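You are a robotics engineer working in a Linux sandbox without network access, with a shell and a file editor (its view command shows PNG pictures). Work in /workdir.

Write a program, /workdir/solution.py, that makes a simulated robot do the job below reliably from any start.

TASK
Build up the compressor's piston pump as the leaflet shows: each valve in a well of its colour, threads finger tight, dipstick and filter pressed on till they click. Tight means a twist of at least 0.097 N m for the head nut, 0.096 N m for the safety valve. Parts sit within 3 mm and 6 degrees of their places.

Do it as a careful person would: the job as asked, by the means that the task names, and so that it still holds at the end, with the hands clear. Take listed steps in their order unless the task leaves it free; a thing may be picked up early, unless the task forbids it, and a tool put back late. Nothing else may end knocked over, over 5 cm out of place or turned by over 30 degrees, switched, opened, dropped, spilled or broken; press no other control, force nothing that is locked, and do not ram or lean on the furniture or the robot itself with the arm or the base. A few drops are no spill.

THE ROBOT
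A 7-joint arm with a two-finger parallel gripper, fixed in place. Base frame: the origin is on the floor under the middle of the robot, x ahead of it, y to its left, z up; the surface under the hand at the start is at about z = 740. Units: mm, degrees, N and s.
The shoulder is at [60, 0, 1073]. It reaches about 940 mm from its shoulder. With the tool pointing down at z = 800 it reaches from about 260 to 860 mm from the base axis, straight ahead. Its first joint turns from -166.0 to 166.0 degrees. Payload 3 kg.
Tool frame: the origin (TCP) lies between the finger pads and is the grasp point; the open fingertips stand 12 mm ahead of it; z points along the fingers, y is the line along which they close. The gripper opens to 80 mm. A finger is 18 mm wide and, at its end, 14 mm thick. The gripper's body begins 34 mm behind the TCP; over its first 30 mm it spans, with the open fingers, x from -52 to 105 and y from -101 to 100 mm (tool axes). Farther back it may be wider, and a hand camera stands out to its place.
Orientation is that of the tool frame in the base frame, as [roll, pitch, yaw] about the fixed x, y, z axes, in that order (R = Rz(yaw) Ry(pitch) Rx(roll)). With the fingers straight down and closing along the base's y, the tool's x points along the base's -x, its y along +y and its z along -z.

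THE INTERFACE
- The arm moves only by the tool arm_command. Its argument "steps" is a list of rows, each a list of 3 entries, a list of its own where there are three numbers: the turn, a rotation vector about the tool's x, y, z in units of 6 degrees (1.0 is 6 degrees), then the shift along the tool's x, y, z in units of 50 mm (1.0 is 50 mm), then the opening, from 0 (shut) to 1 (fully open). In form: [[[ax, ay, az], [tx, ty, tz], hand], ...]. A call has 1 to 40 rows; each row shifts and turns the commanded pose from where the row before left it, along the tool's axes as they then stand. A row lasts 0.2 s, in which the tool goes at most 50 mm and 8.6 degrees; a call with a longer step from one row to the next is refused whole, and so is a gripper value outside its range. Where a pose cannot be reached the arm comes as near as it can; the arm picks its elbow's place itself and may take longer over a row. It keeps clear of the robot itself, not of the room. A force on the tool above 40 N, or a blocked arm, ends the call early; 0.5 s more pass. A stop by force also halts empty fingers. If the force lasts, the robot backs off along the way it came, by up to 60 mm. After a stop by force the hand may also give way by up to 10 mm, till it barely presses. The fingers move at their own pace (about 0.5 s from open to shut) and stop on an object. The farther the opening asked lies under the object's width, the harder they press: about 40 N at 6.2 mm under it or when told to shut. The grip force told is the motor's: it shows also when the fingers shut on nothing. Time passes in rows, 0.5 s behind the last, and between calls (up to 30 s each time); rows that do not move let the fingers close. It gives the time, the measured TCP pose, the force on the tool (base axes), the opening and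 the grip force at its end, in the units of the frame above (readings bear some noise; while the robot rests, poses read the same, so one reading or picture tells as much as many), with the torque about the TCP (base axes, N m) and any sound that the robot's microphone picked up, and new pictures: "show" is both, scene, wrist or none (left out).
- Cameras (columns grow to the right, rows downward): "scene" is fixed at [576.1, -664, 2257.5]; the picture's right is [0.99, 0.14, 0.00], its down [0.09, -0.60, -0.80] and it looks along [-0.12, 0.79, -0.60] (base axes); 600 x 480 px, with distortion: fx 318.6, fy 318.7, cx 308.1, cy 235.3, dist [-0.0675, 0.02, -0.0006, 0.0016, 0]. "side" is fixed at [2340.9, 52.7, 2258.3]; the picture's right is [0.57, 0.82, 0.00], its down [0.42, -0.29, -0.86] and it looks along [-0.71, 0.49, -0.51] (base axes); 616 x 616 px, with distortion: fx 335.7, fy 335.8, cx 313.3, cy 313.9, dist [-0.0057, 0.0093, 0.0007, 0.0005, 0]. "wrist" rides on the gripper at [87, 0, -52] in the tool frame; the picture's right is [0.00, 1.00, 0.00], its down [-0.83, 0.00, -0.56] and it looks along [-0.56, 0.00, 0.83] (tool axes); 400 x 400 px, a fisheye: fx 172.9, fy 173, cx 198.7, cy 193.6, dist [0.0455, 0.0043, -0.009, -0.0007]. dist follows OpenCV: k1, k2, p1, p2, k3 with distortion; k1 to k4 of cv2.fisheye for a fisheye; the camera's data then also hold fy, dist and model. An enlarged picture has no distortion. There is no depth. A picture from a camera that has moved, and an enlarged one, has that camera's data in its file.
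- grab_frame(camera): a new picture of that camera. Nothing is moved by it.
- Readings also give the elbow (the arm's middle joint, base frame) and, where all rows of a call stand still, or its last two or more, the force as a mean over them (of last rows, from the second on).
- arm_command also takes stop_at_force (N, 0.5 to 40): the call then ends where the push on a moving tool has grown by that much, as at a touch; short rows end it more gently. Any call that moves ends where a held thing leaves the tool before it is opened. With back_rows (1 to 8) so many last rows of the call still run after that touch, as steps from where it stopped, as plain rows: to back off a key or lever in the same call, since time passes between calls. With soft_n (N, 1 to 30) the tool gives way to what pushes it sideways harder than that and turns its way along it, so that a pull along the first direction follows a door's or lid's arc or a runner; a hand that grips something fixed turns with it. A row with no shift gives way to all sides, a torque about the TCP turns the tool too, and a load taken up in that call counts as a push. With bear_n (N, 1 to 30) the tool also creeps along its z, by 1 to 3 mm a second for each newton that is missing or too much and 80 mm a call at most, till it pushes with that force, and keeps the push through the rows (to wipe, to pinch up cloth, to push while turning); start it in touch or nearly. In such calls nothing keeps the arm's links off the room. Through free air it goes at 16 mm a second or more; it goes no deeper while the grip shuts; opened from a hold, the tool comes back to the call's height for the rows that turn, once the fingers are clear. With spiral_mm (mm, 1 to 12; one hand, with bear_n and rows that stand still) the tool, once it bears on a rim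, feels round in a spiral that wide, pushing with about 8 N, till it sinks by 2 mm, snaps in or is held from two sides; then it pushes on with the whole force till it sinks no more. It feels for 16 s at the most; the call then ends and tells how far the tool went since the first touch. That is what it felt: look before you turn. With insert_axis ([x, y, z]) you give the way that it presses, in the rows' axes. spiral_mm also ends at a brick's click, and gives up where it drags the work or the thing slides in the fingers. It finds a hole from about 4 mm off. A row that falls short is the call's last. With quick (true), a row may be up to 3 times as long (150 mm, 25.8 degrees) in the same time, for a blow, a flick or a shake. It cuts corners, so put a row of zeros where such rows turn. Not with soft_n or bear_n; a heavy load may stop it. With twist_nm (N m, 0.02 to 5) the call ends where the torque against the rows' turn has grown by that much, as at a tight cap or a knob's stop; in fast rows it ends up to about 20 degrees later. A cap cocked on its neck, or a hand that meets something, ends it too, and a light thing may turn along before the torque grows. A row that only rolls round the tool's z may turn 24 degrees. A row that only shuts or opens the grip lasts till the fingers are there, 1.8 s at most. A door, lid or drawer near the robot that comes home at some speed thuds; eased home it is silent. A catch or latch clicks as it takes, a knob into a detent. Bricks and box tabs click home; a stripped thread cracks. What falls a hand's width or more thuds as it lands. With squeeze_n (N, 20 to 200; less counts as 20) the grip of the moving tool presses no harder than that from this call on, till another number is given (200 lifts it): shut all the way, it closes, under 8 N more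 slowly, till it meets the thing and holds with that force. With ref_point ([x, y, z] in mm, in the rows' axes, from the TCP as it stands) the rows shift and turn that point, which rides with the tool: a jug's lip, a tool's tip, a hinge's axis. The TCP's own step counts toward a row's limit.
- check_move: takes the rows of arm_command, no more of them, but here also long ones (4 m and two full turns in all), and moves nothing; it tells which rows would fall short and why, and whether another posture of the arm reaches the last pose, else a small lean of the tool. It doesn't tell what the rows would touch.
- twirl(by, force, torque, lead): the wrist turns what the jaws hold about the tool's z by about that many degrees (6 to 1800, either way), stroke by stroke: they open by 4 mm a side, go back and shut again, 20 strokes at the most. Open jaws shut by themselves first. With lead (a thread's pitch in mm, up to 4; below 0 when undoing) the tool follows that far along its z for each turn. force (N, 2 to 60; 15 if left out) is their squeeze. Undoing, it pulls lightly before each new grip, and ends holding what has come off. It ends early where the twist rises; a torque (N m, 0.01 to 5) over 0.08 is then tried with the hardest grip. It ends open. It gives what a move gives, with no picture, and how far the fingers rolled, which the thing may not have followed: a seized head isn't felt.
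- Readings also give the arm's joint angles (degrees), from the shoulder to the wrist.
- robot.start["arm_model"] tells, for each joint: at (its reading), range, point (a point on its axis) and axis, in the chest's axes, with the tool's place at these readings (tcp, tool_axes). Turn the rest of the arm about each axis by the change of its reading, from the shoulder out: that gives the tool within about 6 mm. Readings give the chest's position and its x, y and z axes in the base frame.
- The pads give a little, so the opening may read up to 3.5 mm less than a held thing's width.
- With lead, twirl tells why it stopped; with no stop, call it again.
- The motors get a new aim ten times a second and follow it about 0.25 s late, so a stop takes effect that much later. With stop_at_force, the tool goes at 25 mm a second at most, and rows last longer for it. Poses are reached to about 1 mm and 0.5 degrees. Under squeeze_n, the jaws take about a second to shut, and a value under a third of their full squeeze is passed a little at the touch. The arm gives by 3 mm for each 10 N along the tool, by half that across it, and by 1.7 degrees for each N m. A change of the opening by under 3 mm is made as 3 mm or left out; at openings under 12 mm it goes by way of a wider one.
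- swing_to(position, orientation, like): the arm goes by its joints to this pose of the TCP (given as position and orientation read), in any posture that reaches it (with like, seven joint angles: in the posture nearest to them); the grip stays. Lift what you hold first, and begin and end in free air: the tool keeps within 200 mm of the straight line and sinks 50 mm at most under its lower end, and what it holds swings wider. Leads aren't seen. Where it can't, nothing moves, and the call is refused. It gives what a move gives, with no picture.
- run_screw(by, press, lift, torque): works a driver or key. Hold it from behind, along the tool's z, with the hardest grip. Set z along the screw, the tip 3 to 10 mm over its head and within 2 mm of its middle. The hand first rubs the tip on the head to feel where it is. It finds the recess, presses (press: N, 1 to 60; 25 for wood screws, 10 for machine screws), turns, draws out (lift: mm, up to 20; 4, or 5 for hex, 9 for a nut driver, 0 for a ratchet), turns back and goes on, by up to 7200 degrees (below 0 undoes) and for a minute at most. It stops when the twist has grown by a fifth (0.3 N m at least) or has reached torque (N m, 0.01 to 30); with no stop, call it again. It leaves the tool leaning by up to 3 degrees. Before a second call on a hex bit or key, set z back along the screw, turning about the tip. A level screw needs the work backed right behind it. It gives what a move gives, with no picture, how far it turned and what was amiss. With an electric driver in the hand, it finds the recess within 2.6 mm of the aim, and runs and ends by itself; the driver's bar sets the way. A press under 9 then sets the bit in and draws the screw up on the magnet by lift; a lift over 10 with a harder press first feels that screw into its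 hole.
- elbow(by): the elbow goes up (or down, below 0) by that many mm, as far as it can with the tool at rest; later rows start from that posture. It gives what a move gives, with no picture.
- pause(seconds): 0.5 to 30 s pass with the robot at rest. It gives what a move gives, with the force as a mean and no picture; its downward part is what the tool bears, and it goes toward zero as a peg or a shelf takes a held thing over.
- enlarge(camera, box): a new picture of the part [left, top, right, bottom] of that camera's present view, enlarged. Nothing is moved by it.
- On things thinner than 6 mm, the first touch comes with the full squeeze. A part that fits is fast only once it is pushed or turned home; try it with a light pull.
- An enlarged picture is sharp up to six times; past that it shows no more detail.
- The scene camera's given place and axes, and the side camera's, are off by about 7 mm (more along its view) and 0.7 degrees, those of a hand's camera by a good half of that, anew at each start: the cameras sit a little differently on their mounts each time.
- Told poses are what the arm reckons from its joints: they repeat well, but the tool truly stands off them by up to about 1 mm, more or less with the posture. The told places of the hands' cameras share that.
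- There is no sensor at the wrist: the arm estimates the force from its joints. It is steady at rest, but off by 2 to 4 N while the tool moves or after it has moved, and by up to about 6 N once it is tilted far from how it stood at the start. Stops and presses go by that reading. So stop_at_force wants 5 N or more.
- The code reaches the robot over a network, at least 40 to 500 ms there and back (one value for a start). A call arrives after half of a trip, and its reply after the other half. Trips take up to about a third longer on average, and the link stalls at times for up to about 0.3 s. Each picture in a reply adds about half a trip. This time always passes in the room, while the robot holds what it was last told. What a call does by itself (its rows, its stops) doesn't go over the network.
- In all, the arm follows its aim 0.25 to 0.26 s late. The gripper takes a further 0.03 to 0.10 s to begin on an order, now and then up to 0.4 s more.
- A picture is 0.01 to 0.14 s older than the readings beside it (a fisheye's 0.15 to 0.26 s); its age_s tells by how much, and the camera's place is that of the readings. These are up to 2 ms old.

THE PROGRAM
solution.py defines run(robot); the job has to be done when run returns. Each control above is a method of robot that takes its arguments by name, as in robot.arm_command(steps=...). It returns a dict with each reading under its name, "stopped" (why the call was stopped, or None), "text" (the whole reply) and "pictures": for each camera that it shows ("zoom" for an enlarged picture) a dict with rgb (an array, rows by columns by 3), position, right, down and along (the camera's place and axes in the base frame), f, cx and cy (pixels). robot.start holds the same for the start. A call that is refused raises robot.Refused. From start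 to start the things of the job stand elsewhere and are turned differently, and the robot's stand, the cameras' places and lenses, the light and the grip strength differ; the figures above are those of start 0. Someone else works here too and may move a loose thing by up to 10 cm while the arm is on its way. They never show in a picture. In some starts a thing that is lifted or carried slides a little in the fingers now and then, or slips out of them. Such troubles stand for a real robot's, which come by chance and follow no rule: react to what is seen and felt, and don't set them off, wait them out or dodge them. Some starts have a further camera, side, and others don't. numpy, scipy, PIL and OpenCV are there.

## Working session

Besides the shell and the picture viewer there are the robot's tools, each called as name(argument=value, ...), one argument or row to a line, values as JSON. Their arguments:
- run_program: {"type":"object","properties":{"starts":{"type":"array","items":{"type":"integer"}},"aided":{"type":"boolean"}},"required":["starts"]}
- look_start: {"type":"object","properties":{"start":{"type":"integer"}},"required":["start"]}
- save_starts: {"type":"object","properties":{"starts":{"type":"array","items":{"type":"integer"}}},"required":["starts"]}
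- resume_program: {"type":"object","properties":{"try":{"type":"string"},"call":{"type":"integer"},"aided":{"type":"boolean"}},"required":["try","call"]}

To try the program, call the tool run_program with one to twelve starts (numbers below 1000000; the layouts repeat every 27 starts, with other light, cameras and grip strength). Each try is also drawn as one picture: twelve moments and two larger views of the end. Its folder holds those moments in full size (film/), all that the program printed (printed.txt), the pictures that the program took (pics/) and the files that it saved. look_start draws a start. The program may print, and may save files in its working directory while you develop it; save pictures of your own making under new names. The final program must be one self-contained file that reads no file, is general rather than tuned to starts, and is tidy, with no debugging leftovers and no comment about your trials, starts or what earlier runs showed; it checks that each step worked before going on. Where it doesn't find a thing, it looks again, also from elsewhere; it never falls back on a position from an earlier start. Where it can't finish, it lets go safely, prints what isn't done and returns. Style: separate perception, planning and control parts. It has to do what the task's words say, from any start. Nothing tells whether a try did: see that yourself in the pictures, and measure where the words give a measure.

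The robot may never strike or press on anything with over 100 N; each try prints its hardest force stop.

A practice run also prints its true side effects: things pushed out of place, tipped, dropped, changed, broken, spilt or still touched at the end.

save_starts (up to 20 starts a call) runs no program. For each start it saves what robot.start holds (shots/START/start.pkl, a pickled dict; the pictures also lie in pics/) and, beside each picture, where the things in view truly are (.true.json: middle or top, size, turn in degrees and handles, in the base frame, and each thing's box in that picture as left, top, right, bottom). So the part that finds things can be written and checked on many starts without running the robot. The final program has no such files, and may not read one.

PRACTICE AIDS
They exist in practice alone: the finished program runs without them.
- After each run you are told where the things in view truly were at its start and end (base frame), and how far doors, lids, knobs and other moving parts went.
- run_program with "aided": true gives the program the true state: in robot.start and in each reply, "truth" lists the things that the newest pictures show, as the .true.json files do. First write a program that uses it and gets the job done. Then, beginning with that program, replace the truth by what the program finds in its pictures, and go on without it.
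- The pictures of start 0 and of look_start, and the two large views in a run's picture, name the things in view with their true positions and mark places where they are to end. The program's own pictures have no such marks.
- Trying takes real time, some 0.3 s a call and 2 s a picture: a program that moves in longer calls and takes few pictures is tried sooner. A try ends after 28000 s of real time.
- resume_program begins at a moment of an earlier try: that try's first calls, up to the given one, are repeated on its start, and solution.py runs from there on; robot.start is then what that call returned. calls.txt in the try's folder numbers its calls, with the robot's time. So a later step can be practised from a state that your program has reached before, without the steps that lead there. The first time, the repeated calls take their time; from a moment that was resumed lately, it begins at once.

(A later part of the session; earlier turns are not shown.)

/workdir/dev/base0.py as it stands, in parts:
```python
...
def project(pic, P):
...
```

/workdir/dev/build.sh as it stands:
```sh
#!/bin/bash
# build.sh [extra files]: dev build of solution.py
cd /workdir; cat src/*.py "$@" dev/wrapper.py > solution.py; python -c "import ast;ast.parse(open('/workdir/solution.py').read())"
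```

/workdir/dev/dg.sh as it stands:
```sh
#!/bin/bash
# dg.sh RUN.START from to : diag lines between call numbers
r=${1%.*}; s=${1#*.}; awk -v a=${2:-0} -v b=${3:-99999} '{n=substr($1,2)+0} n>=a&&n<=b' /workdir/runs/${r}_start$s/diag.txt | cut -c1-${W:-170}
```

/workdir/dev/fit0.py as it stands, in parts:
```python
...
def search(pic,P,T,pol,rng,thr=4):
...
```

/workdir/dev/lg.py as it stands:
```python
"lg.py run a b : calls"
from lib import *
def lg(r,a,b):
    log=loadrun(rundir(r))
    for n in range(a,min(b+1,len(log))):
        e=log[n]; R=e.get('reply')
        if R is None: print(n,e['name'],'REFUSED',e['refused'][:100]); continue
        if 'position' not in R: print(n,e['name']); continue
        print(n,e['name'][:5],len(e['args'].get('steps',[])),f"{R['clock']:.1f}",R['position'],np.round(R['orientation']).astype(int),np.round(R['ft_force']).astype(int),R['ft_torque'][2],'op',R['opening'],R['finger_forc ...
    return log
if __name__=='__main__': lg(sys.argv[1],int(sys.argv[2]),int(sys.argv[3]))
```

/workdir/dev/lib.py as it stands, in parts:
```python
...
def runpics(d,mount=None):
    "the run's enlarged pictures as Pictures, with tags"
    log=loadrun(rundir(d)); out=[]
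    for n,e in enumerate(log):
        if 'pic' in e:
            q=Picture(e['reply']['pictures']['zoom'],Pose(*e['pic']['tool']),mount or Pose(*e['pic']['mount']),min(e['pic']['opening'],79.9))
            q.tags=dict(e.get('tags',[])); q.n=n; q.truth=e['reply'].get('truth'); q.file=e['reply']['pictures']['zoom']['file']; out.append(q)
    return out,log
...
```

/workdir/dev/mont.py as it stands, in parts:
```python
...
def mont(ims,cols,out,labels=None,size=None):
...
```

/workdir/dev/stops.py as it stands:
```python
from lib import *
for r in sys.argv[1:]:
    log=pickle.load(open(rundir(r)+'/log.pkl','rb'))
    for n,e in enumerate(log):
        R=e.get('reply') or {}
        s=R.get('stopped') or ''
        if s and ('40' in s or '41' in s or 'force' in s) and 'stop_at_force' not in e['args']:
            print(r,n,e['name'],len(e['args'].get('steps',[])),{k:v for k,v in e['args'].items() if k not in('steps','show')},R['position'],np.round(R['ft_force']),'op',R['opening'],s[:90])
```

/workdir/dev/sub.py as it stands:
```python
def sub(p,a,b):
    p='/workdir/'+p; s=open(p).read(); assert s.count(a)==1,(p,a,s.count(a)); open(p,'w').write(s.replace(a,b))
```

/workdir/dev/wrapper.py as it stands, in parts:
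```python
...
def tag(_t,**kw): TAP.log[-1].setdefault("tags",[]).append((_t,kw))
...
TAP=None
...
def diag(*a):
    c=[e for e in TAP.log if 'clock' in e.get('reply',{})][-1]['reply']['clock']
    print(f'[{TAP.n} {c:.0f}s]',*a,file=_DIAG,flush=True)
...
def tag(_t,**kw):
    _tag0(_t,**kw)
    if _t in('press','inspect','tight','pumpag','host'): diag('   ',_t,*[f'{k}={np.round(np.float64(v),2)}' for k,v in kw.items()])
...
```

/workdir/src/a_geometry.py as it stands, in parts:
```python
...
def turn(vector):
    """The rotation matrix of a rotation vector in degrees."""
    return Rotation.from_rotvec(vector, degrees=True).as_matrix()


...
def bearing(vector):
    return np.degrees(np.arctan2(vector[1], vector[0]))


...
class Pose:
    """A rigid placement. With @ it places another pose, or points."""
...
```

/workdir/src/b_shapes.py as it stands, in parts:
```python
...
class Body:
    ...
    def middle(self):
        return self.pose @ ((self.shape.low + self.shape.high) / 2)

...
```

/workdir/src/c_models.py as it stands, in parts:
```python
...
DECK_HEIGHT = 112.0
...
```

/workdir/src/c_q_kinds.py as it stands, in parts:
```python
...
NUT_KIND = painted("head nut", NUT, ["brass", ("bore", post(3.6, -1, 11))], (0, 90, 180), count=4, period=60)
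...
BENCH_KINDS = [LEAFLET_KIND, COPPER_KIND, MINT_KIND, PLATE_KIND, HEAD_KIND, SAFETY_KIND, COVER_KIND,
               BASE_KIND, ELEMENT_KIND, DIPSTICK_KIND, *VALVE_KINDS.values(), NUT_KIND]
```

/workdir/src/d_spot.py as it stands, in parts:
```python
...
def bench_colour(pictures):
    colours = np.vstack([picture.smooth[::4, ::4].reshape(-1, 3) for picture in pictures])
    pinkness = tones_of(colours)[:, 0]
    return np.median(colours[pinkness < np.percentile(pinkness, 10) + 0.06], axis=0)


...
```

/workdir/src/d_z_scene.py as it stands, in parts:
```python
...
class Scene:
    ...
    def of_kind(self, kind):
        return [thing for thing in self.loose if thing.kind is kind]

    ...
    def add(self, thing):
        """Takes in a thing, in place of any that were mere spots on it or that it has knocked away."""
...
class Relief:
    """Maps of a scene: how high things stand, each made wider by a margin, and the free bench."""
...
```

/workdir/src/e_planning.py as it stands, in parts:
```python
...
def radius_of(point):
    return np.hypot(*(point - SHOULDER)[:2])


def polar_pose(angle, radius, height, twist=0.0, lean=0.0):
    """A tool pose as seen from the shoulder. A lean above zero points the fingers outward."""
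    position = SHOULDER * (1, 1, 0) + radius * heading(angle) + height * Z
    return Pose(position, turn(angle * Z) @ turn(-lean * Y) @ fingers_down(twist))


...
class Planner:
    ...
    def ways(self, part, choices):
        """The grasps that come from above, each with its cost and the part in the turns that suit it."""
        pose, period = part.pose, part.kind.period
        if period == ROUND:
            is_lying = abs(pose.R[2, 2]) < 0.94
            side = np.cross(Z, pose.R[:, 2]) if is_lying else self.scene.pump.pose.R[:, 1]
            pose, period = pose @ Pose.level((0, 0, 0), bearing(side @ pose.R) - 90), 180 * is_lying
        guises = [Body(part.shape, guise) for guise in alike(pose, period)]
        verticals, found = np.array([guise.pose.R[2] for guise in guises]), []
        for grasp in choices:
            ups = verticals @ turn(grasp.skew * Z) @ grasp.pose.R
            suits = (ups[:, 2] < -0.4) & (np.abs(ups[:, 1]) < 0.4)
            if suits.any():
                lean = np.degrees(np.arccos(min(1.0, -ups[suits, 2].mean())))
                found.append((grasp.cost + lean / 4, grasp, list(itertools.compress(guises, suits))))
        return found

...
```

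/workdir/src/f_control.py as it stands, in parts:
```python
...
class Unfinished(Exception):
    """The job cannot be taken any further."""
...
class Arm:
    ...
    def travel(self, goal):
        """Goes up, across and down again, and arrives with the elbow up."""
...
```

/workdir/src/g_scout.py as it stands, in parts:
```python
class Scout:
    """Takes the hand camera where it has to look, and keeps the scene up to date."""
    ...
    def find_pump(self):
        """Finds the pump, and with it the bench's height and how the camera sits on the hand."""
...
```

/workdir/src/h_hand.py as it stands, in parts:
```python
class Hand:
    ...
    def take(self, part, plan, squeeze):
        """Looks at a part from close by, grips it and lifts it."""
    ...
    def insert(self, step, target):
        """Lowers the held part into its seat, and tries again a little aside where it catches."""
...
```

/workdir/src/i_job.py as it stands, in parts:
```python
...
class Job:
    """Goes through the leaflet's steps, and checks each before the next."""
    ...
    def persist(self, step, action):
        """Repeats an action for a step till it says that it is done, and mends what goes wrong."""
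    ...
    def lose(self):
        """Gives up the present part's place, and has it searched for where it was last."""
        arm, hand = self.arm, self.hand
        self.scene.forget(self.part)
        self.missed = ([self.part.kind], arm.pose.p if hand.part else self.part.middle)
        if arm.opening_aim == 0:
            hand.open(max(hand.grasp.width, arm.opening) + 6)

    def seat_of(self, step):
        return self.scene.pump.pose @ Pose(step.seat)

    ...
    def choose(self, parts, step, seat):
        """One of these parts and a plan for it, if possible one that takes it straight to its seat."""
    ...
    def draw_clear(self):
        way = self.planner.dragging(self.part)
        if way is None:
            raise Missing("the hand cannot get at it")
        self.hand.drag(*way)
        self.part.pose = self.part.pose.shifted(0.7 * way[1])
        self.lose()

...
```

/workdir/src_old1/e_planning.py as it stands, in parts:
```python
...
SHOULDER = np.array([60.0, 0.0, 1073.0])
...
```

```bash
cd /workdir && cp -r src src_old5 && cat dev/sub.py && python - <<'E'
import sys; sys.path.insert(0,'dev')
from sub import sub
sub('src/e_planning.py','''                lean = np.degrees(np.arccos(min(1.0, -ups[suits, 2].mean())))
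                found.append((grasp.cost + lean / 4, grasp, list(itertools.compress(guises, suits))))''',
'''                lean = np.degrees(np.arccos(min(1.0, -ups[suits, 2].mean())))
                roll = np.degrees(np.arcsin(np.abs(ups[suits, 1]).mean()))
                found.append((grasp.cost + lean / 4 + roll / 2, grasp, list(itertools.compress(guises, suits))))''')
E
cat > dev/xd.py <<'E'


# ---- dev experiment: drop nuts again and again and recover them ----
_XK=[NUT_KIND]; _XCALLS=520
def _true_of(kind,near):
    T=[t for t in getattr(TAP,'last_truth',None) or [] if t['name'].split()[-1]==kind.name.split()[-1]]
    return min(T,key=lambda t:np.linalg.norm(t['centre']-near),default=None)
_ti=Scout.take_in
def _take_in(s,fit,thing,view):
    if thing is not None and thing.kind in s.scene.strayed:
        t=_true_of(thing.kind,thing.middle); tag('studied',kind=thing.kind.name,fit=fit,pose=(thing.pose.p,thing.pose.R))
        if t and np.linalg.norm(t['centre']-thing.middle)<6: fit=max(fit,.7)
    _ti(s,fit,thing,view)
Scout.take_in=_take_in
def _xrun(s):
    s.scout.find_pump(); s.scout.search(BENCH_KINDS); rng=np.random.default_rng(int(abs(s.scene.pump.pose.p[0])*1000)%9973)
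    step=next(t for t in s.steps if t.kind is NUT_KIND); seat=s.seat_of(step)
    last=[None]
    def action(step):
        parts=s.scene.of_kind(step.kind)
        if not parts or TAP.n>_XCALLS+60: raise Unfinished('end')
        parts.sort(key=lambda p:(p.pose.tilt<10,abs(radius_of(p.pose.p)-550)))
        s.part,plan=s.choose(parts[:1],step,seat)
        if plan is None: s.draw_clear(); return False
        tag('taking',pose=(plan.source.p,plan.source.R))
        s.hand.take(s.part,plan,step.squeeze)
        t=_true_of(step.kind,s.arm.pose.p); diag('    HOLD believed tilt %.0f'%(s.arm.pose@s.hand.held).tilt,'true',t and t['tilt'])
        return plan.target is not None
    while TAP.n<_XCALLS:
        s.persist(step,action)
        spots=np.array([polar_pose(a,r,740).p for a in range(-60,121,3) for r in range(450,700,25)])
        room=Relief(s.scene,s.part).room(spots); spot=spots[np.argmax(np.minimum(room,80)+rng.uniform(0,25,len(room)))]
        tool=polar_pose(bearing(spot-SHOULDER),radius_of(spot),740+rng.uniform(130,200),rng.uniform(0,90),0); tool=tool@Pose(axes=turn(rng.uniform(-45,45)*Y))
        try: s.arm.travel(tool)
        except Trouble as e: diag('drop travel',e)
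        s.lose(); diag('DROP')
Job.run=_xrun
E
dev/build.sh dev/xd.py
```

```text
def sub(p,a,b):
    p='/workdir/'+p; s=open(p).read(); assert s.count(a)==1,(p,a,s.count(a)); open(p,'w').write(s.replace(a,b))
```

run_program(
  starts=[26,17,3,8,20,11,23,5],
  aided=true,
)

```text
start 26: the program ran to its end; ended at 1123 s after 554 calls; force stops 0; side effects: none; picture: runs/042_start26/film.png
truly, at the start (base frame, mm): copper gasket middle [36.0, 575.0, 755.0], turned -56.0 degrees; valve plate middle [175.0, 459.0, 745.0], turned 61.0 degrees; delivery valve middle [573.0, 491.0, 747.0], turned 82.0 degrees; delivery valve middle [452.0, 199.0, 747.0], turned 168.0 degrees; intake valve middle [361.0, 172.0, 747.0], turned -165.0 degrees; head gasket middle [116.0, 629.0, 755.0], turned -56.0 degrees; cylinder head middle [474.0, 333.0, 767.0], turned 106.0 degrees; pleated element middle [208.0, 367.0, 751.0], turned -12.0 degrees; head nut middle [231.0, 415.0, 745.0], turned 2.0 degrees; head nut middle [280.0, 373.0, 745.0], turned 6.0 degrees; pump dipstick middle [223.0, 674.0, 750.0], turned -134.0 degrees; filter base middle [495.0, 553.0, 749.0], turned 3.0 degrees; filter cover middle [599.0, 217.0, 754.0], turned 156.0 degrees
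truly, at the end (base frame, mm): copper gasket middle [36.0, 575.0, 755.0], turned -56.0 degrees; valve plate middle [175.0, 459.0, 745.0], turned 61.0 degrees; delivery valve middle [573.0, 491.0, 747.0], turned 82.0 degrees; delivery valve middle [452.0, 199.0, 747.0], turned 168.0 degrees; intake valve middle [716.0, 346.0, 747.0], turned 54.0 degrees; intake valve middle [361.0, 172.0, 747.0], turned -165.0 degrees; head gasket middle [116.0, 629.0, 755.0], turned -56.0 degrees; cylinder head middle [474.0, 333.0, 767.0], turned 106.0 degrees; pleated element middle [208.0, 367.0, 751.0], turned -12.0 degrees; head nut middle [727.0, 168.0, 746.0], turned 149.0 degrees; filter base middle [495.0, 553.0, 749.0], turned 3.0 degrees; filter cover middle [599.0, 217.0, 754.0], turned 156.0 degrees
The head nut: it has to be taken another way.
The head nut: it cannot be made out between the fingers.
The head nut: it is not where it was.
The head nut: it is not where it was.
The head nut: it is not where it was.
The head nut: it is not where it was.
The head nut: it is not where it was.
The head nut: it is not where it was.
The head nut: it is not where it was.
The head nut: it is not where it was.
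Stopped: the head nut could not be fitted.
Not done: copper gasket, dipstick, valve plate, blue valve, blue valve, red valve, red valve, head gasket, cylinder head, head nut, head nut, head nut, head nut, safety valve, filter base, filter element, filter cover
cpu 144 s, 554 calls

start 17: the program ran to its end; ended at 1076 s after 621 calls; force stops 0; side effects: none; picture: runs/042_start17/film.png
truly, at the start (base frame, mm): copper gasket middle [182.0, 532.0, 755.0], turned -52.0 degrees; valve plate middle [374.0, 618.0, 745.0], turned -54.0 degrees; delivery valve middle [411.0, 255.0, 747.0], turned 161.0 degrees; delivery valve middle [801.0, 252.0, 747.0], turned 174.0 degrees; intake valve middle [461.0, 295.0, 747.0], turned 63.0 degrees; intake valve middle [430.0, 195.0, 747.0], turned 177.0 degrees; head gasket middle [258.0, 590.0, 755.0], turned -52.0 degrees; cylinder head middle [670.0, 318.0, 767.0], turned -87.0 degrees; pleated element middle [576.0, 554.0, 751.0], turned 96.0 degrees; head nut middle [327.0, 330.0, 745.0], turned 99.0 degrees; head nut middle [327.0, 436.0, 745.0], turned -155.0 degrees; head nut middle [556.0, 477.0, 745.0], turned 135.0 degrees; pump dipstick middle [254.0, 393.0, 750.0], turned -175.0 degrees; safety valve middle [211.0, 729.0, 793.0], turned -60.0 degrees; filter base middle [493.0, 219.0, 749.0], turned -136.0 degrees; filter cover middle [686.0, 100.0, 754.0], turned -142.0 degrees
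truly, at the end (base frame, mm): copper gasket middle [182.0, 532.0, 755.0], turned -52.0 degrees; valve plate middle [374.0, 618.0, 745.0], turned -54.0 degrees; delivery valve middle [411.0, 255.0, 747.0], turned 161.0 degrees; delivery valve middle [801.0, 252.0, 747.0], turned 174.0 degrees; intake valve middle [461.0, 295.0, 747.0], turned 63.0 degrees; intake valve middle [430.0, 195.0, 747.0], turned 177.0 degrees; head gasket middle [258.0, 590.0, 755.0], turned -52.0 degrees; cylinder head middle [670.0, 318.0, 767.0], turned -87.0 degrees; pleated element middle [576.0, 554.0, 751.0], turned 96.0 degrees; head nut middle [327.0, 330.0, 745.0], turned 99.0 degrees; head nut middle [-19.0, 728.0, 746.0], turned 46.0 degrees; head nut middle [556.0, 477.0, 745.0], turned 135.0 degrees; pump dipstick middle [254.0, 393.0, 750.0], turned -175.0 degrees; safety valve middle [211.0, 729.0, 793.0], turned -60.0 degrees; filter base middle [493.0, 219.0, 749.0], turned -136.0 degrees; filter cover middle [686.0, 100.0, 754.0], turned -142.0 degrees
The head nut: it is not where it was.
The head nut: it is not where it was.
The head nut: it is not where it was.
The head nut: it is not where it was.
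The head nut: it is not where it was.
The head nut: it is not where it was.
The head nut: the hand cannot get at it.
Stopped: end.
Not done: copper gasket, dipstick, valve plate, blue valve, blue valve, red valve, red valve, head gasket, cylinder head, head nut, head nut, head nut, head nut, safety valve, filter base, filter element, filter cover
cpu 204 s, 621 calls

start 3: the program ran to its end; ended at 1072 s after 553 calls; force stops 5, the hardest at 46 N; side effects: none; picture: runs/042_start3/film.png
truly, at the start (base frame, mm): copper gasket middle [150.0, 497.0, 755.0], turned -50.0 degrees; valve plate middle [290.0, 664.0, 745.0], turned 41.0 degrees; delivery valve middle [418.0, 129.0, 747.0], turned -24.0 degrees; delivery valve middle [565.0, 45.0, 747.0], turned -49.0 degrees; intake valve middle [802.0, 343.0, 747.0], turned 156.0 degrees; intake valve middle [664.0, 225.0, 747.0], turned -130.0 degrees; head gasket middle [223.0, 559.0, 755.0], turned -50.0 degrees; cylinder head middle [489.0, 228.0, 767.0], turned -88.0 degrees; pleated element middle [598.0, 434.0, 751.0], turned -77.0 degrees; head nut middle [268.0, 760.0, 745.0], turned 19.0 degrees; head nut middle [319.0, 215.0, 745.0], turned 137.0 degrees; head nut middle [258.0, 417.0, 745.0], turned -153.0 degrees; head nut middle [241.0, 308.0, 745.0], turned -89.0 degrees; pump dipstick middle [-3.0, 592.0, 750.0], turned -116.0 degrees; safety valve middle [105.0, 675.0, 793.0], turned -45.0 degrees; filter base middle [635.0, 11.0, 749.0], turned -158.0 degrees
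truly, at the end (base frame, mm): copper gasket middle [150.0, 497.0, 755.0], turned -50.0 degrees; valve plate middle [290.0, 664.0, 745.0], turned 41.0 degrees; delivery valve middle [418.0, 129.0, 747.0], turned -24.0 degrees; delivery valve middle [565.0, 45.0, 747.0], turned -49.0 degrees; intake valve middle [802.0, 343.0, 747.0], turned 156.0 degrees; intake valve middle [664.0, 225.0, 747.0], turned -130.0 degrees; head gasket middle [223.0, 559.0, 755.0], turned -50.0 degrees; cylinder head middle [489.0, 228.0, 767.0], turned -88.0 degrees; pleated element middle [598.0, 434.0, 751.0], turned -77.0 degrees; head nut middle [268.0, 760.0, 745.0], turned 19.0 degrees; head nut middle [319.0, 215.0, 745.0], turned 137.0 degrees; head nut middle [733.0, 183.0, 745.0], turned 4.0 degrees; head nut middle [241.0, 308.0, 745.0], turned -89.0 degrees; pump dipstick middle [-3.0, 592.0, 750.0], turned -116.0 degrees; safety valve middle [105.0, 675.0, 793.0], turned -45.0 degrees; filter base middle [635.0, 11.0, 749.0], turned -158.0 degrees
The head nut: it cannot be made out between the fingers.
The head nut: the fingers did not get it.
The head nut: the fingers did not get it.
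The head nut: it has to be taken another way.
The head nut: the fingers did not get it.
The head nut: the fingers did not get it.
The head nut: it cannot be made out between the fingers.
The head nut: it cannot be made out between the fingers.
The head nut: it cannot be made out between the fingers.
The head nut: the fingers did not get it.
The head nut: it slipped out of the fingers.
The head nut: it cannot be made out between the fingers.
cpu 130 s, 553 calls

start 8: the program ran to its end; ended at 1183 s after 677 calls; force stops 1, the hardest at 40 N; side effects: none; picture: runs/042_start8/film.png
truly, at the start (base frame, mm): copper gasket middle [-6.0, 560.0, 755.0], turned -45.0 degrees; valve plate middle [160.0, 735.0, 745.0], turned -102.0 degrees; delivery valve middle [141.0, 499.0, 747.0], turned -22.0 degrees; delivery valve middle [446.0, 203.0, 747.0], turned 5.0 degrees; intake valve middle [471.0, 310.0, 747.0], turned 37.0 degrees; intake valve middle [499.0, 164.0, 747.0], turned 108.0 degrees; head gasket middle [62.0, 628.0, 755.0], turned -45.0 degrees; cylinder head middle [603.0, 388.0, 767.0], turned -37.0 degrees; pleated element middle [168.0, 374.0, 751.0], turned 103.0 degrees; pump dipstick middle [170.0, 590.0, 750.0], turned -174.0 degrees; safety valve middle [-8.0, 716.0, 793.0], turned -44.0 degrees; filter base middle [455.0, 419.0, 749.0], turned 15.0 degrees; filter cover middle [394.0, 251.0, 754.0], turned 155.0 degrees; gasket rest middle [28.0, 594.0, 747.0], turned -45.0 degrees
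truly, at the end (base frame, mm): copper gasket middle [-6.0, 560.0, 755.0], turned -45.0 degrees; valve plate middle [160.0, 735.0, 745.0], turned -102.0 degrees; delivery valve middle [141.0, 499.0, 747.0], turned -22.0 degrees; delivery valve middle [446.0, 203.0, 747.0], turned 5.0 degrees; intake valve middle [471.0, 310.0, 747.0], turned 37.0 degrees; intake valve middle [499.0, 164.0, 747.0], turned 108.0 degrees; head gasket middle [62.0, 628.0, 755.0], turned -45.0 degrees; cylinder head middle [603.0, 388.0, 767.0], turned -37.0 degrees; pleated element middle [168.0, 374.0, 751.0], turned 103.0 degrees; head nut middle [-130.0, 658.0, 745.0], turned 41.0 degrees; head nut middle [583.0, 103.0, 745.0], turned 25.0 degrees; pump dipstick middle [170.0, 590.0, 750.0], turned -174.0 degrees; safety valve middle [-8.0, 716.0, 793.0], turned -44.0 degrees; filter base middle [455.0, 419.0, 749.0], turned 15.0 degrees; filter cover middle [394.0, 251.0, 754.0], turned 155.0 degrees; gasket rest middle [28.0, 594.0, 747.0], turned -45.0 degrees
The head nut: it cannot be made out between the fingers.
The head nut: it cannot be made out between the fingers.
The head nut: it has to be taken another way.
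The head nut: it is not where it was.
The head nut: it is not where it was.
The head nut: it is not where it was.
The head nut: it is not where it was.
The head nut: it is not where it was.
Stopped: end.
Not done: copper gasket, dipstick, valve plate, blue valve, blue valve, red valve, red valve, head gasket, cylinder head, head nut, head nut, head nut, head nut, safety valve, filter base, filter element, filter cover
cpu 180 s, 677 calls

start 20: the program ran to its end; ended at 1166 s after 654 calls; force stops 0; side effects: none; picture: runs/042_start20/film.png
truly, at the start (base frame, mm): copper gasket middle [63.0, 574.0, 755.0], turned -49.0 degrees; valve plate middle [352.0, 658.0, 745.0], turned 145.0 degrees; delivery valve middle [251.0, 386.0, 747.0], turned 107.0 degrees; delivery valve middle [483.0, 572.0, 747.0], turned -151.0 degrees; intake valve middle [576.0, 66.0, 747.0], turned 123.0 degrees; intake valve middle [640.0, 381.0, 747.0], turned -53.0 degrees; head gasket middle [135.0, 637.0, 755.0], turned -49.0 degrees; cylinder head middle [602.0, 282.0, 767.0], turned 138.0 degrees; pleated element middle [466.0, 273.0, 751.0], turned 33.0 degrees; head nut middle [435.0, 352.0, 745.0], turned -59.0 degrees; head nut middle [198.0, 452.0, 745.0], turned 117.0 degrees; head nut middle [243.0, 439.0, 745.0], turned 56.0 degrees; head nut middle [330.0, 256.0, 745.0], turned -5.0 degrees; pump dipstick middle [-74.0, 762.0, 750.0], turned 169.0 degrees; safety valve middle [16.0, 764.0, 793.0], turned -31.0 degrees; filter base middle [280.0, 320.0, 749.0], turned -83.0 degrees
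truly, at the end (base frame, mm): copper gasket middle [63.0, 574.0, 755.0], turned -49.0 degrees; valve plate middle [352.0, 658.0, 745.0], turned 145.0 degrees; delivery valve middle [251.0, 386.0, 747.0], turned 107.0 degrees; delivery valve middle [483.0, 572.0, 747.0], turned -151.0 degrees; intake valve middle [576.0, 66.0, 747.0], turned 123.0 degrees; intake valve middle [640.0, 381.0, 747.0], turned -53.0 degrees; head gasket middle [135.0, 637.0, 755.0], turned -49.0 degrees; cylinder head middle [602.0, 282.0, 767.0], turned 138.0 degrees; pleated element middle [466.0, 273.0, 751.0], turned 33.0 degrees; head nut middle [505.0, 151.0, 745.0], turned -169.0 degrees; head nut middle [198.0, 452.0, 745.0], turned 117.0 degrees; head nut middle [759.0, 62.0, 746.0], turned -26.0 degrees; head nut middle [330.0, 256.0, 745.0], turned -5.0 degrees; pump dipstick middle [-74.0, 762.0, 750.0], turned 169.0 degrees; safety valve middle [16.0, 764.0, 793.0], turned -31.0 degrees; filter base middle [280.0, 320.0, 749.0], turned -83.0 degrees
The head nut: it is not where it was.
The head nut: it is not where it was.
The head nut: it is not where it was.
The head nut: it is not where it was.
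The head nut: it is not where it was.
The head nut: it is not where it was.
The head nut: it is not where it was.
The head nut: it is not where it was.
The head nut: it is not where it was.
Stopped: end.
Not done: copper gasket, dipstick, valve plate, blue valve, blue valve, red valve, red valve, head gasket, cylinder head, head nut, head nut, head nut, head nut, safety valve, filter base, filter element, filter cover
cpu 173 s, 654 calls

start 11: the program ran to its end; ended at 1063 s after 590 calls; force stops 10, the hardest at 89 N; side effects: none; picture: runs/042_start11/film.png
truly, at the start (base frame, mm): copper gasket middle [194.0, 460.0, 755.0], turned -32.0 degrees; valve plate middle [417.0, 637.0, 745.0], turned -172.0 degrees; delivery valve middle [393.0, 267.0, 747.0], turned -67.0 degrees; delivery valve middle [691.0, 197.0, 747.0], turned -4.0 degrees; intake valve middle [525.0, 175.0, 747.0], turned 17.0 degrees; intake valve middle [606.0, 296.0, 747.0], turned -147.0 degrees; head gasket middle [244.0, 542.0, 755.0], turned -32.0 degrees; cylinder head middle [780.0, 307.0, 767.0], turned 45.0 degrees; pleated element middle [586.0, 228.0, 751.0], turned -44.0 degrees; pump dipstick middle [279.0, 770.0, 750.0], turned -138.0 degrees; filter base middle [497.0, 257.0, 749.0], turned -126.0 degrees; filter cover middle [676.0, 97.0, 754.0], turned -71.0 degrees
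truly, at the end (base frame, mm): copper gasket middle [194.0, 460.0, 755.0], turned -32.0 degrees; valve plate middle [417.0, 637.0, 745.0], turned -172.0 degrees; delivery valve middle [393.0, 267.0, 747.0], turned -67.0 degrees; delivery valve middle [691.0, 197.0, 747.0], turned -4.0 degrees; intake valve middle [525.0, 175.0, 747.0], turned 17.0 degrees; intake valve middle [606.0, 296.0, 747.0], turned -147.0 degrees; head gasket middle [244.0, 542.0, 755.0], turned -32.0 degrees; cylinder head middle [780.0, 307.0, 767.0], turned 45.0 degrees; pleated element middle [586.0, 228.0, 751.0], turned -44.0 degrees; head nut middle [522.0, 115.0, 745.0], turned 148.0 degrees; head nut middle [278.0, 317.0, 746.0], turned 151.0 degrees; pump dipstick middle [279.0, 770.0, 750.0], turned -138.0 degrees; safety valve middle [128.0, 646.0, 793.0], turned -35.0 degrees; filter base middle [497.0, 257.0, 749.0], turned -126.0 degrees; filter cover middle [676.0, 97.0, 754.0], turned -71.0 degrees; gasket rest middle [219.0, 501.0, 747.0], turned -32.0 degrees
The head nut: it is not where it was.
The head nut: it is not where it was.
The head nut: it is not where it was.
The head nut: it is not where it was.
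The head nut: it is not where it was.
The head nut: it is not where it was.
Stopped: end.
Not done: copper gasket, dipstick, valve plate, blue valve, blue valve, red valve, red valve, head gasket, cylinder head, head nut, head nut, head nut, head nut, safety valve, filter base, filter element, filter cover
cpu 178 s, 590 calls

start 23: the program ran to its end; ended at 974 s after 571 calls; force stops 0; side effects: none; picture: runs/042_start23/film.png
truly, at the start (base frame, mm): copper gasket middle [64.0, 561.0, 755.0], turned -43.0 degrees; valve plate middle [285.0, 670.0, 745.0], turned 30.0 degrees; delivery valve middle [373.0, 313.0, 747.0], turned -77.0 degrees; delivery valve middle [404.0, 209.0, 747.0], turned 133.0 degrees; intake valve middle [618.0, 305.0, 747.0], turned -76.0 degrees; intake valve middle [327.0, 355.0, 747.0], turned 124.0 degrees; head gasket middle [129.0, 632.0, 755.0], turned -43.0 degrees; cylinder head middle [711.0, 344.0, 767.0], turned 116.0 degrees; pleated element middle [495.0, 70.0, 751.0], turned -149.0 degrees; head nut middle [372.0, 646.0, 745.0], turned 108.0 degrees; pump dipstick middle [1.0, 532.0, 750.0], turned -155.0 degrees; safety valve middle [192.0, 704.0, 793.0], turned -45.0 degrees; filter base middle [505.0, 365.0, 749.0], turned 110.0 degrees; filter cover middle [565.0, 135.0, 754.0], turned -176.0 degrees
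truly, at the end (base frame, mm): copper gasket middle [64.0, 561.0, 755.0], turned -43.0 degrees; valve plate middle [285.0, 670.0, 745.0], turned 30.0 degrees; delivery valve middle [373.0, 313.0, 747.0], turned -77.0 degrees; delivery valve middle [404.0, 209.0, 747.0], turned 133.0 degrees; intake valve middle [618.0, 305.0, 747.0], turned -76.0 degrees; intake valve middle [327.0, 355.0, 747.0], turned 124.0 degrees; head gasket middle [129.0, 632.0, 755.0], turned -43.0 degrees; cylinder head middle [711.0, 344.0, 767.0], turned 116.0 degrees; pleated element middle [495.0, 70.0, 751.0], turned -149.0 degrees; head nut middle [728.0, 240.0, 745.0], turned 65.0 degrees; head nut middle [715.0, 77.0, 746.0], turned -60.0 degrees; pump dipstick middle [1.0, 532.0, 750.0], turned -155.0 degrees; filter base middle [505.0, 365.0, 749.0], turned 110.0 degrees; filter cover middle [565.0, 135.0, 754.0], turned -176.0 degrees
The head nut: it is not where it was.
The head nut: it is not where it was.
The head nut: it is not where it was.
The head nut: it is not where it was.
The head nut: it is not where it was.
cpu 141 s, 571 calls

start 5: the program ran to its end; ended at 1078 s after 585 calls; force stops 0; side effects: none; picture: runs/042_start5/film.png
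truly, at the start (base frame, mm): copper gasket middle [295.0, 338.0, 755.0], turned -43.0 degrees; valve plate middle [401.0, 687.0, 745.0], turned -25.0 degrees; delivery valve middle [423.0, 190.0, 747.0], turned 133.0 degrees; intake valve middle [555.0, 67.0, 747.0], turned 155.0 degrees; intake valve middle [671.0, -119.0, 747.0], turned 62.0 degrees; head gasket middle [361.0, 408.0, 755.0], turned -43.0 degrees; cylinder head middle [774.0, 139.0, 767.0], turned 19.0 degrees; pleated element middle [711.0, -28.0, 751.0], turned 166.0 degrees; head nut middle [422.0, 253.0, 745.0], turned 10.0 degrees; head nut middle [368.0, 517.0, 745.0], turned -154.0 degrees; head nut middle [476.0, 211.0, 745.0], turned -69.0 degrees; pump dipstick middle [437.0, 555.0, 750.0], turned 104.0 degrees; safety valve middle [142.0, 461.0, 793.0], turned -74.0 degrees; filter base middle [678.0, 374.0, 749.0], turned -153.0 degrees; filter cover middle [791.0, -120.0, 754.0], turned -96.0 degrees
truly, at the end (base frame, mm): copper gasket middle [295.0, 338.0, 755.0], turned -43.0 degrees; valve plate middle [401.0, 687.0, 745.0], turned -25.0 degrees; delivery valve middle [423.0, 190.0, 747.0], turned 133.0 degrees; delivery valve middle [844.0, 247.0, 747.0], turned 179.0 degrees; intake valve middle [555.0, 67.0, 747.0], turned 155.0 degrees; intake valve middle [671.0, -119.0, 747.0], turned 62.0 degrees; head gasket middle [361.0, 408.0, 755.0], turned -43.0 degrees; cylinder head middle [774.0, 139.0, 767.0], turned 19.0 degrees; pleated element middle [711.0, -28.0, 751.0], turned 166.0 degrees; head nut middle [422.0, 253.0, 745.0], turned 10.0 degrees; head nut middle [368.0, 517.0, 745.0], turned -154.0 degrees; head nut middle [476.0, 211.0, 745.0], turned -69.0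 degrees; head nut middle [228.0, 554.0, 746.0], turned 10.0 degrees; pump dipstick middle [437.0, 555.0, 750.0], turned 104.0 degrees; safety valve middle [142.0, 461.0, 793.0], turned -74.0 degrees; filter base middle [678.0, 374.0, 749.0], turned -153.0 degrees
The head nut: it is not where it was.
The head nut: it is not where it was.
The head nut: it is not where it was.
The head nut: it is not where it was.
The head nut: it is not where it was.
The head nut: it is not where it was.
Stopped: end.
Not done: copper gasket, dipstick, valve plate, blue valve, blue valve, red valve, red valve, head gasket, cylinder head, head nut, head nut, head nut, head nut, safety valve, filter base, filter element, filter cover
cpu 155 s, 585 calls
```

```bash
cd /workdir; cd dev; python stops.py 042.3 042.8 042.11 | cut -c1-170; cd ..; W=150 dev/dg.sh 042.11 60 330 | grep -v "way\|carried\|doubt\|seen\|moving" | head -60
```

```text
042.3 207 arm_command 3 {'squeeze_n': 40.0} [599.9, 298.2, 766.3] [0. 2. 3.] op 0.0 stopped in row 1: the force on the tool passed its limit at 40 N (the readings are fro
042.3 226 arm_command 3 {'squeeze_n': 40.0} [596.1, 295.6, 765.6] [1. 1. 4.] op 0.0 stopped in row 1: the force on the tool passed its limit at 40 N (the readings are fro
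042.3 249 arm_command 3 {'squeeze_n': 40.0} [592.5, 291.9, 767.4] [ 0.  0. -0.] op 0.0 stopped in row 1: the force on the tool passed its limit at 46 N (the readings are 
042.3 435 arm_command 3 {'squeeze_n': 40.0} [601.0, 360.6, 765.1] [3. 2. 1.] op 6.0 stopped in row 1: the force on the tool passed its limit at 40 N (the readings are fro
042.3 454 arm_command 3 {'squeeze_n': 40.0} [600.0, 353.7, 766.3] [2. 3. 4.] op 11.0 stopped in row 1: the force on the tool passed its limit at 40 N (the readings are fr
042.8 534 arm_command 14 {'bear_n': 12, 'insert_axis': [0.0052359638314195805, -0.001745304441368924, 0.9999847691815925]} [618.4, 109.7, 752.4] [-1. -1.  1.] op 1.8 stop
042.11 128 arm_command 25 {'bear_n': 12, 'insert_axis': [-0.003490651415223732, -1.222980050563649e-16, 0.9999939076577902]} [269.0, 305.0, 765.7] [1. 0. 1.] op 1.6 stopp
042.11 147 arm_command 25 {'bear_n': 12, 'insert_axis': [-0.0, -0.001745328365898323, 0.9999984769132877]} [269.0, 303.9, 765.6] [-0. -0.  0.] op 2.2 stopped in row 2: th
042.11 368 arm_command 24 {'bear_n': 12, 'insert_axis': [0.0017453283658983086, -0.00174532570761188, 0.9999969538288952]} [270.1, 304.9, 765.7] [0. 1. 2.] op 1.9 stopped
042.11 422 arm_command 24 {'bear_n': 12, 'insert_axis': [-0.0034906514152237317, -0.003490630148980681, 0.9999878153526974]} [270.0, 307.2, 765.7] [ 2. -0.  0.] op 1.9 st
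042.11 476 arm_command 25 {'bear_n': 12, 'insert_axis': [-0.0017453283658983092, 0.00349064609865885, 0.9999923845803574]} [271.1, 308.2, 765.6] [-2. -3.  6.] op 2.2 stop
042.11 506 arm_command 25 {'bear_n': 12, 'insert_axis': [0.0017453283658983086, -1.2218958483911635e-16, 0.9999984769132877]} [271.8, 309.9, 766.1] [-0.  2.  1.] op 2.2 s
042.11 525 arm_command 24 {'bear_n': 12, 'insert_axis': [0.001745328365898309, -0.006981249664896891, 0.9999741076557991]} [275.3, 318.0, 765.9] [0. 0. 1.] op 2.6 stopped
042.11 560 arm_command 25 {'bear_n': 12, 'insert_axis': [-0.00523596383141958, -1.231653667943533e-16, 0.9999862922474269]} [277.1, 320.1, 765.7] [ 0.  0. -0.] op 1.9 sto
[83 77s] searched; lacks [] cpu 18
[83 77s] HEAD NUT direct r 549 lean 0 [ 0.   0.  13.5] roll 0 skew 0 rake 0 floor 1.5 cpu 0
[90 90s]       held [ 0.8 -0.1 -0.2 -0.3 -0.8  0.6] 0.92 lag [ 0.9 -0.3  0.2] F [-1.  0.  1.] 
[90 90s]     took ag 0.92 off [0.7 1.1 0. ] op 12.5
[90 90s]     HOLD believed tilt 1 true 0
[94 99s]    lost at [342. 351. 899.] pump frame [ -58. -160.   46.]
[94 99s] DROP
[106 118s]   stray head nut 0.23 [270.8 302.1 748.5] tilt 80 ('true', [270.0, 302.0, 746.0], 90)
[106 118s] searched; lacks [] cpu 4
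[106 118s] HEAD NUT MOVE r 368 lean 78 [0. 0. 6.] roll 0 skew 15 rake 0 floor 1.5 cpu 1
[110 127s]    !! take Missing('it is not where it was')
[110 127s]    lost at [271. 302. 749.] pump frame [ -74. -245. -104.]
[122 149s]    turned over -> 91 ('true', [270.0, 302.0, 746.0], 90)
[122 149s]   stray head nut 0.24 [267.3 302.2 742.5] tilt 91 ('true', [270.0, 302.0, 746.0], 90)
[122 149s] searched; lacks [] cpu 3
[122 149s] DRAG (array([ 0.05, -0.28, 20.49]), np.float64(3.818191828486306e-06), array([40.  , 69.28,  0.  ])) cpu 3
[128 166s]     bear (12,) {} [0.6 0.3 1.4] stopped in row 3: the force on the tool passed its limit at 74 N (the readings are from after the stop); th
[129 168s]    lost at [295. 351. 743.] pump frame [ -91. -193. -110.]
[141 188s]    turned over -> 94 ('true', [270.0, 303.0, 746.0], 90)
[141 188s]   stray head nut 0.22 [267.7 303.7 742. ] tilt 94 ('true', [270.0, 303.0, 746.0], 90)
[141 188s] searched; lacks [] cpu 3
[141 188s] DRAG (array([ 0.29, -0.37, 20.48]), np.float64(3.818191828486306e-06), array([40.  , 69.28,  0.  ])) cpu 3
[147 206s]     bear (12,) {} [-0.1 -0.4  0.4] stopped in row 2: the force on the tool passed its limit at 49 N (the readings are from after the stop);
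[148 207s]    lost at [296. 352. 742.] pump frame [ -92. -192. -110.]
[160 228s]   stray head nut 0.23 [270.8 302.9 748. ] tilt 86 ('true', [270.0, 303.0, 746.0], 90)
[160 228s] searched; lacks [] cpu 4
[160 228s] HEAD NUT MOVE r 370 lean 78 [0. 0. 6.] roll 0 skew 15 rake 0 floor 1.5 cpu 1
[164 237s]    !! take Missing('it is not where it was')
[164 237s]    lost at [271. 303. 748.] pump frame [ -75. -244. -104.]
[176 258s]    turned over -> 75 ('true', [270.0, 303.0, 746.0], 90)
[176 258s]   stray head nut 0.23 [271.  303.1 748. ] tilt 75 ('true', [270.0, 303.0, 746.0], 90)
[176 258s] searched; lacks [] cpu 3
[176 258s] HEAD NUT MOVE r 369 lean 72 [0. 0. 6.] roll 0 skew 15 rake 0 floor 1.5 cpu 1
[180 266s]    !! take Missing('it is not where it was')
[180 266s]    lost at [271. 303. 748.] pump frame [ -75. -244. -104.]
[192 288s]    turned over -> 79 ('true', [270.0, 303.0, 746.0], 90)
[192 288s]   stray head nut 0.22 [271.1 303.2 748.6] tilt 79 ('true', [270.0, 303.0, 746.0], 90)
[203 308s]    turned over -> 77 ('true', [270.0, 303.0, 746.0], 90)
[203 308s]   stray head nut 0.23 [271.  303.2 748.2] tilt 77 ('true', [270.0, 303.0, 746.0], 90)
[218 338s]   stray head nut 0.22 [270.7 302.7 748.1] tilt 84 ('true', [270.0, 303.0, 746.0], 90)
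[229 360s]   stray head nut 0.25 [270.8 303.3 746.4] tilt 77 ('true', [270.0, 303.0, 746.0], 90)
[260 417s]   stray head nut 0.23 [270.9 302.7 748.1] tilt 85 ('true', [270.0, 303.0, 746.0], 90)
[271 442s]    turned over -> 86 ('true', [270.0, 303.0, 746.0], 90)
[271 442s]   stray head nut 0.23 [269.3 303.4 745.5] tilt 86 ('true', [270.0, 303.0, 746.0], 90)
[285 469s]   stray head nut 0.25 [271.  303.1 746.7] tilt 77 ('true', [270.0, 303.0, 746.0], 90)
[296 489s]   stray head nut 0.23 [272.  302.7 747.4] tilt 90 ('true', [270.0, 303.0, 746.0], 90)
[312 514s] searched; lacks [] cpu 37
[312 514s] HEAD NUT MOVE r 369 lean 78 [0. 0. 6.] roll 0 skew 15 rake 0 floor 1.5 cpu 1
[315 521s]    !! take Missing('it is not where it was')
[315 521s]    lost at [271. 303. 749.] pump frame [ -75. -244. -104.]
[327 542s]   stray head nut 0.26 [271.  303.2 746.7] tilt 77 ('true', [270.0, 303.0, 746.0], 90)
```

```bash
cd /workdir && python dev/lg.py 042.11 124 130 | cut -c1-160; cat > dev/nd.py <<'E'
"nut data from the drop experiment"
from lib import *
RUNS=[f'042.{s}' for s in (26,17,3,8,20,11,23,5)]
def truth_pose(t):
    return t
def collect(runs=RUNS):
    out=[]
    for r in runs:
        P,log=runpics(r); byn={p.n:p for p in P}
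        wide=[p for p in P if np.allclose(log[p.n]['args']['box'],Scout.WIDE)]
        first=next(k for k,e in enumerate(log) if any(t[0]=='pumpag' for t in e.get('tags',[])))
        colour=bench_colour([p for p in wide if p.n<first])
        d=next(v for e in log for k,v in e.get('tags',[]) if k=='scene'); level=d['pump'][0][2]-DECK_HEIGHT
        def near(p,at):
            T=[t for t in p.truth or [] if t['name']=='head nut']; return min(T,key=lambda t:np.linalg.norm(t['centre']-at),default=None)
        for n,e in enumerate(log):
            for k,v in e.get('tags',[]):
                if k=='studied' and v['kind']=='head nut' and n in byn and 'confirm' not in byn[n].tags:
                    pics=[p for p in P if n-4<=p.n<=n and 'confirm' not in p.tags and not np.allclose(log[p.n]['args']['box'],Scout.WIDE)]
                    out.append(dict(run=r,n=n,what='study',pics=pics,pose=Pose(*v['pose']),fit=v['fit'],t=near(pics[-1],v['pose'][0]),colour=colour,level=level))
                if k=='taking':
                    p=next((p for p in P if n<p.n<n+7),None)
                    if p is None or np.allclose(log[p.n]['args']['box'],Scout.WIDE): continue
                    out.append(dict(run=r,n=p.n,what='take',pics=[p],pose=Pose(*v['pose']),fit=log[p.n]['fits'][0][3],t=near(p,v['pose'][0]),colour=colour,level=level))
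                    q=next((q for q in P if p.n<q.n<=p.n+5),None)
                    if q is not None and q.hand.shape.solids[0].middle[1]<20 and log[q.n].get('fits'):
                        f=log[q.n]['fits']
                        out.append(dict(run=r,n=q.n,what='held',pics=[q],pose=Pose(*f[0][1]),fit=max(x[3] for x in f),t=near(q,q.tool.p),colour=colour,level=level))
    return out
if __name__=='__main__':
    D=collect(); print(next(d['t'] for d in D if d['t'] and d['t']['tilt']>45))
    from collections import Counter
    print(Counter((d['what'],d['t'] and round(d['t']['tilt']/90)*90) for d in D))
    ims=[];L=[];seen=set()
    for d in D:
        if d['t'] and 45<d['t']['tilt']<135 and d['what']=='take':
            key=(d['run'],tuple(np.round(np.array(d['t']['centre'])/30)))
            if key in seen: continue
            seen.add(key); p=d['pics'][0]; c=p.project(np.array(d['t']['centre'])); h=int(p.focal*14/np.linalg.norm(p.camera.p-d['t']['centre']))
            ims.append(cv2.getRectSubPix(p.rgb,(2*h,2*h),tuple(map(float,c)))); L.append(f"{d['run']}:{d['n']} {d['fit']:.2f}")
    print(len(ims)); mont(ims[:24],6,'/workdir/view/a.png',L[:24],size=300)
E
cd dev && python nd.py
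```

```text
124 arm_c 3 157.4 [270.3, 300.9, 1035.0] [-180    0   -5] [-1 -1  0] -0.02 op 1.6 0.0  
125 swing 0 159.9 [267.8, 302.1, 1035.1] [-180    0  -75] [-1  0  2] 0.1 op 1.6 0.1  
126 arm_c 9 162.3 [266.7, 300.5, 783.2] [180   0 -75] [0 0 2] 0.0 op 1.6 0.0  
127 arm_c 15 165.3 [266.5, 300.7, 765.9] [180   0 -75] [0 0 1] 0.04 op 1.6 0.2  stopped in row 11: the force on the tool changed b
128 arm_c 25 166.4 [269.0, 305.0, 765.7] [180   0 -75] [1 0 1] -0.08 op 1.6 0.1  stopped in row 3: the force on the tool passed its
129 arm_c 5 168.1 [268.6, 304.5, 795.7] [180   0 -75] [ 0 -2  1] -0.06 op 1.6 0.1  
130 arm_c 9 170.5 [268.4, 304.8, 1034.7] [-180    0  -75] [0 1 2] -0.24 op 1.6 0.0  
{'name': 'head nut', 'centre': [639.0, 394.0, 745.0], 'size': [15.0, 13.0, 10.0], 'yaw': -83.0, 'tilt': 180, 'foot_top_z': [740.0, 750.0]}
Counter({('study', 90): 181, ('take', 90): 66, ('take', 0): 27, ('held', 0): 27, ('study', 0): 23, ('held', 90): 16, ('study', None): 12, ('take', 180): 5, ('held', 180): 5, ('study', 180): 4, ('take', None): 1})
28
```

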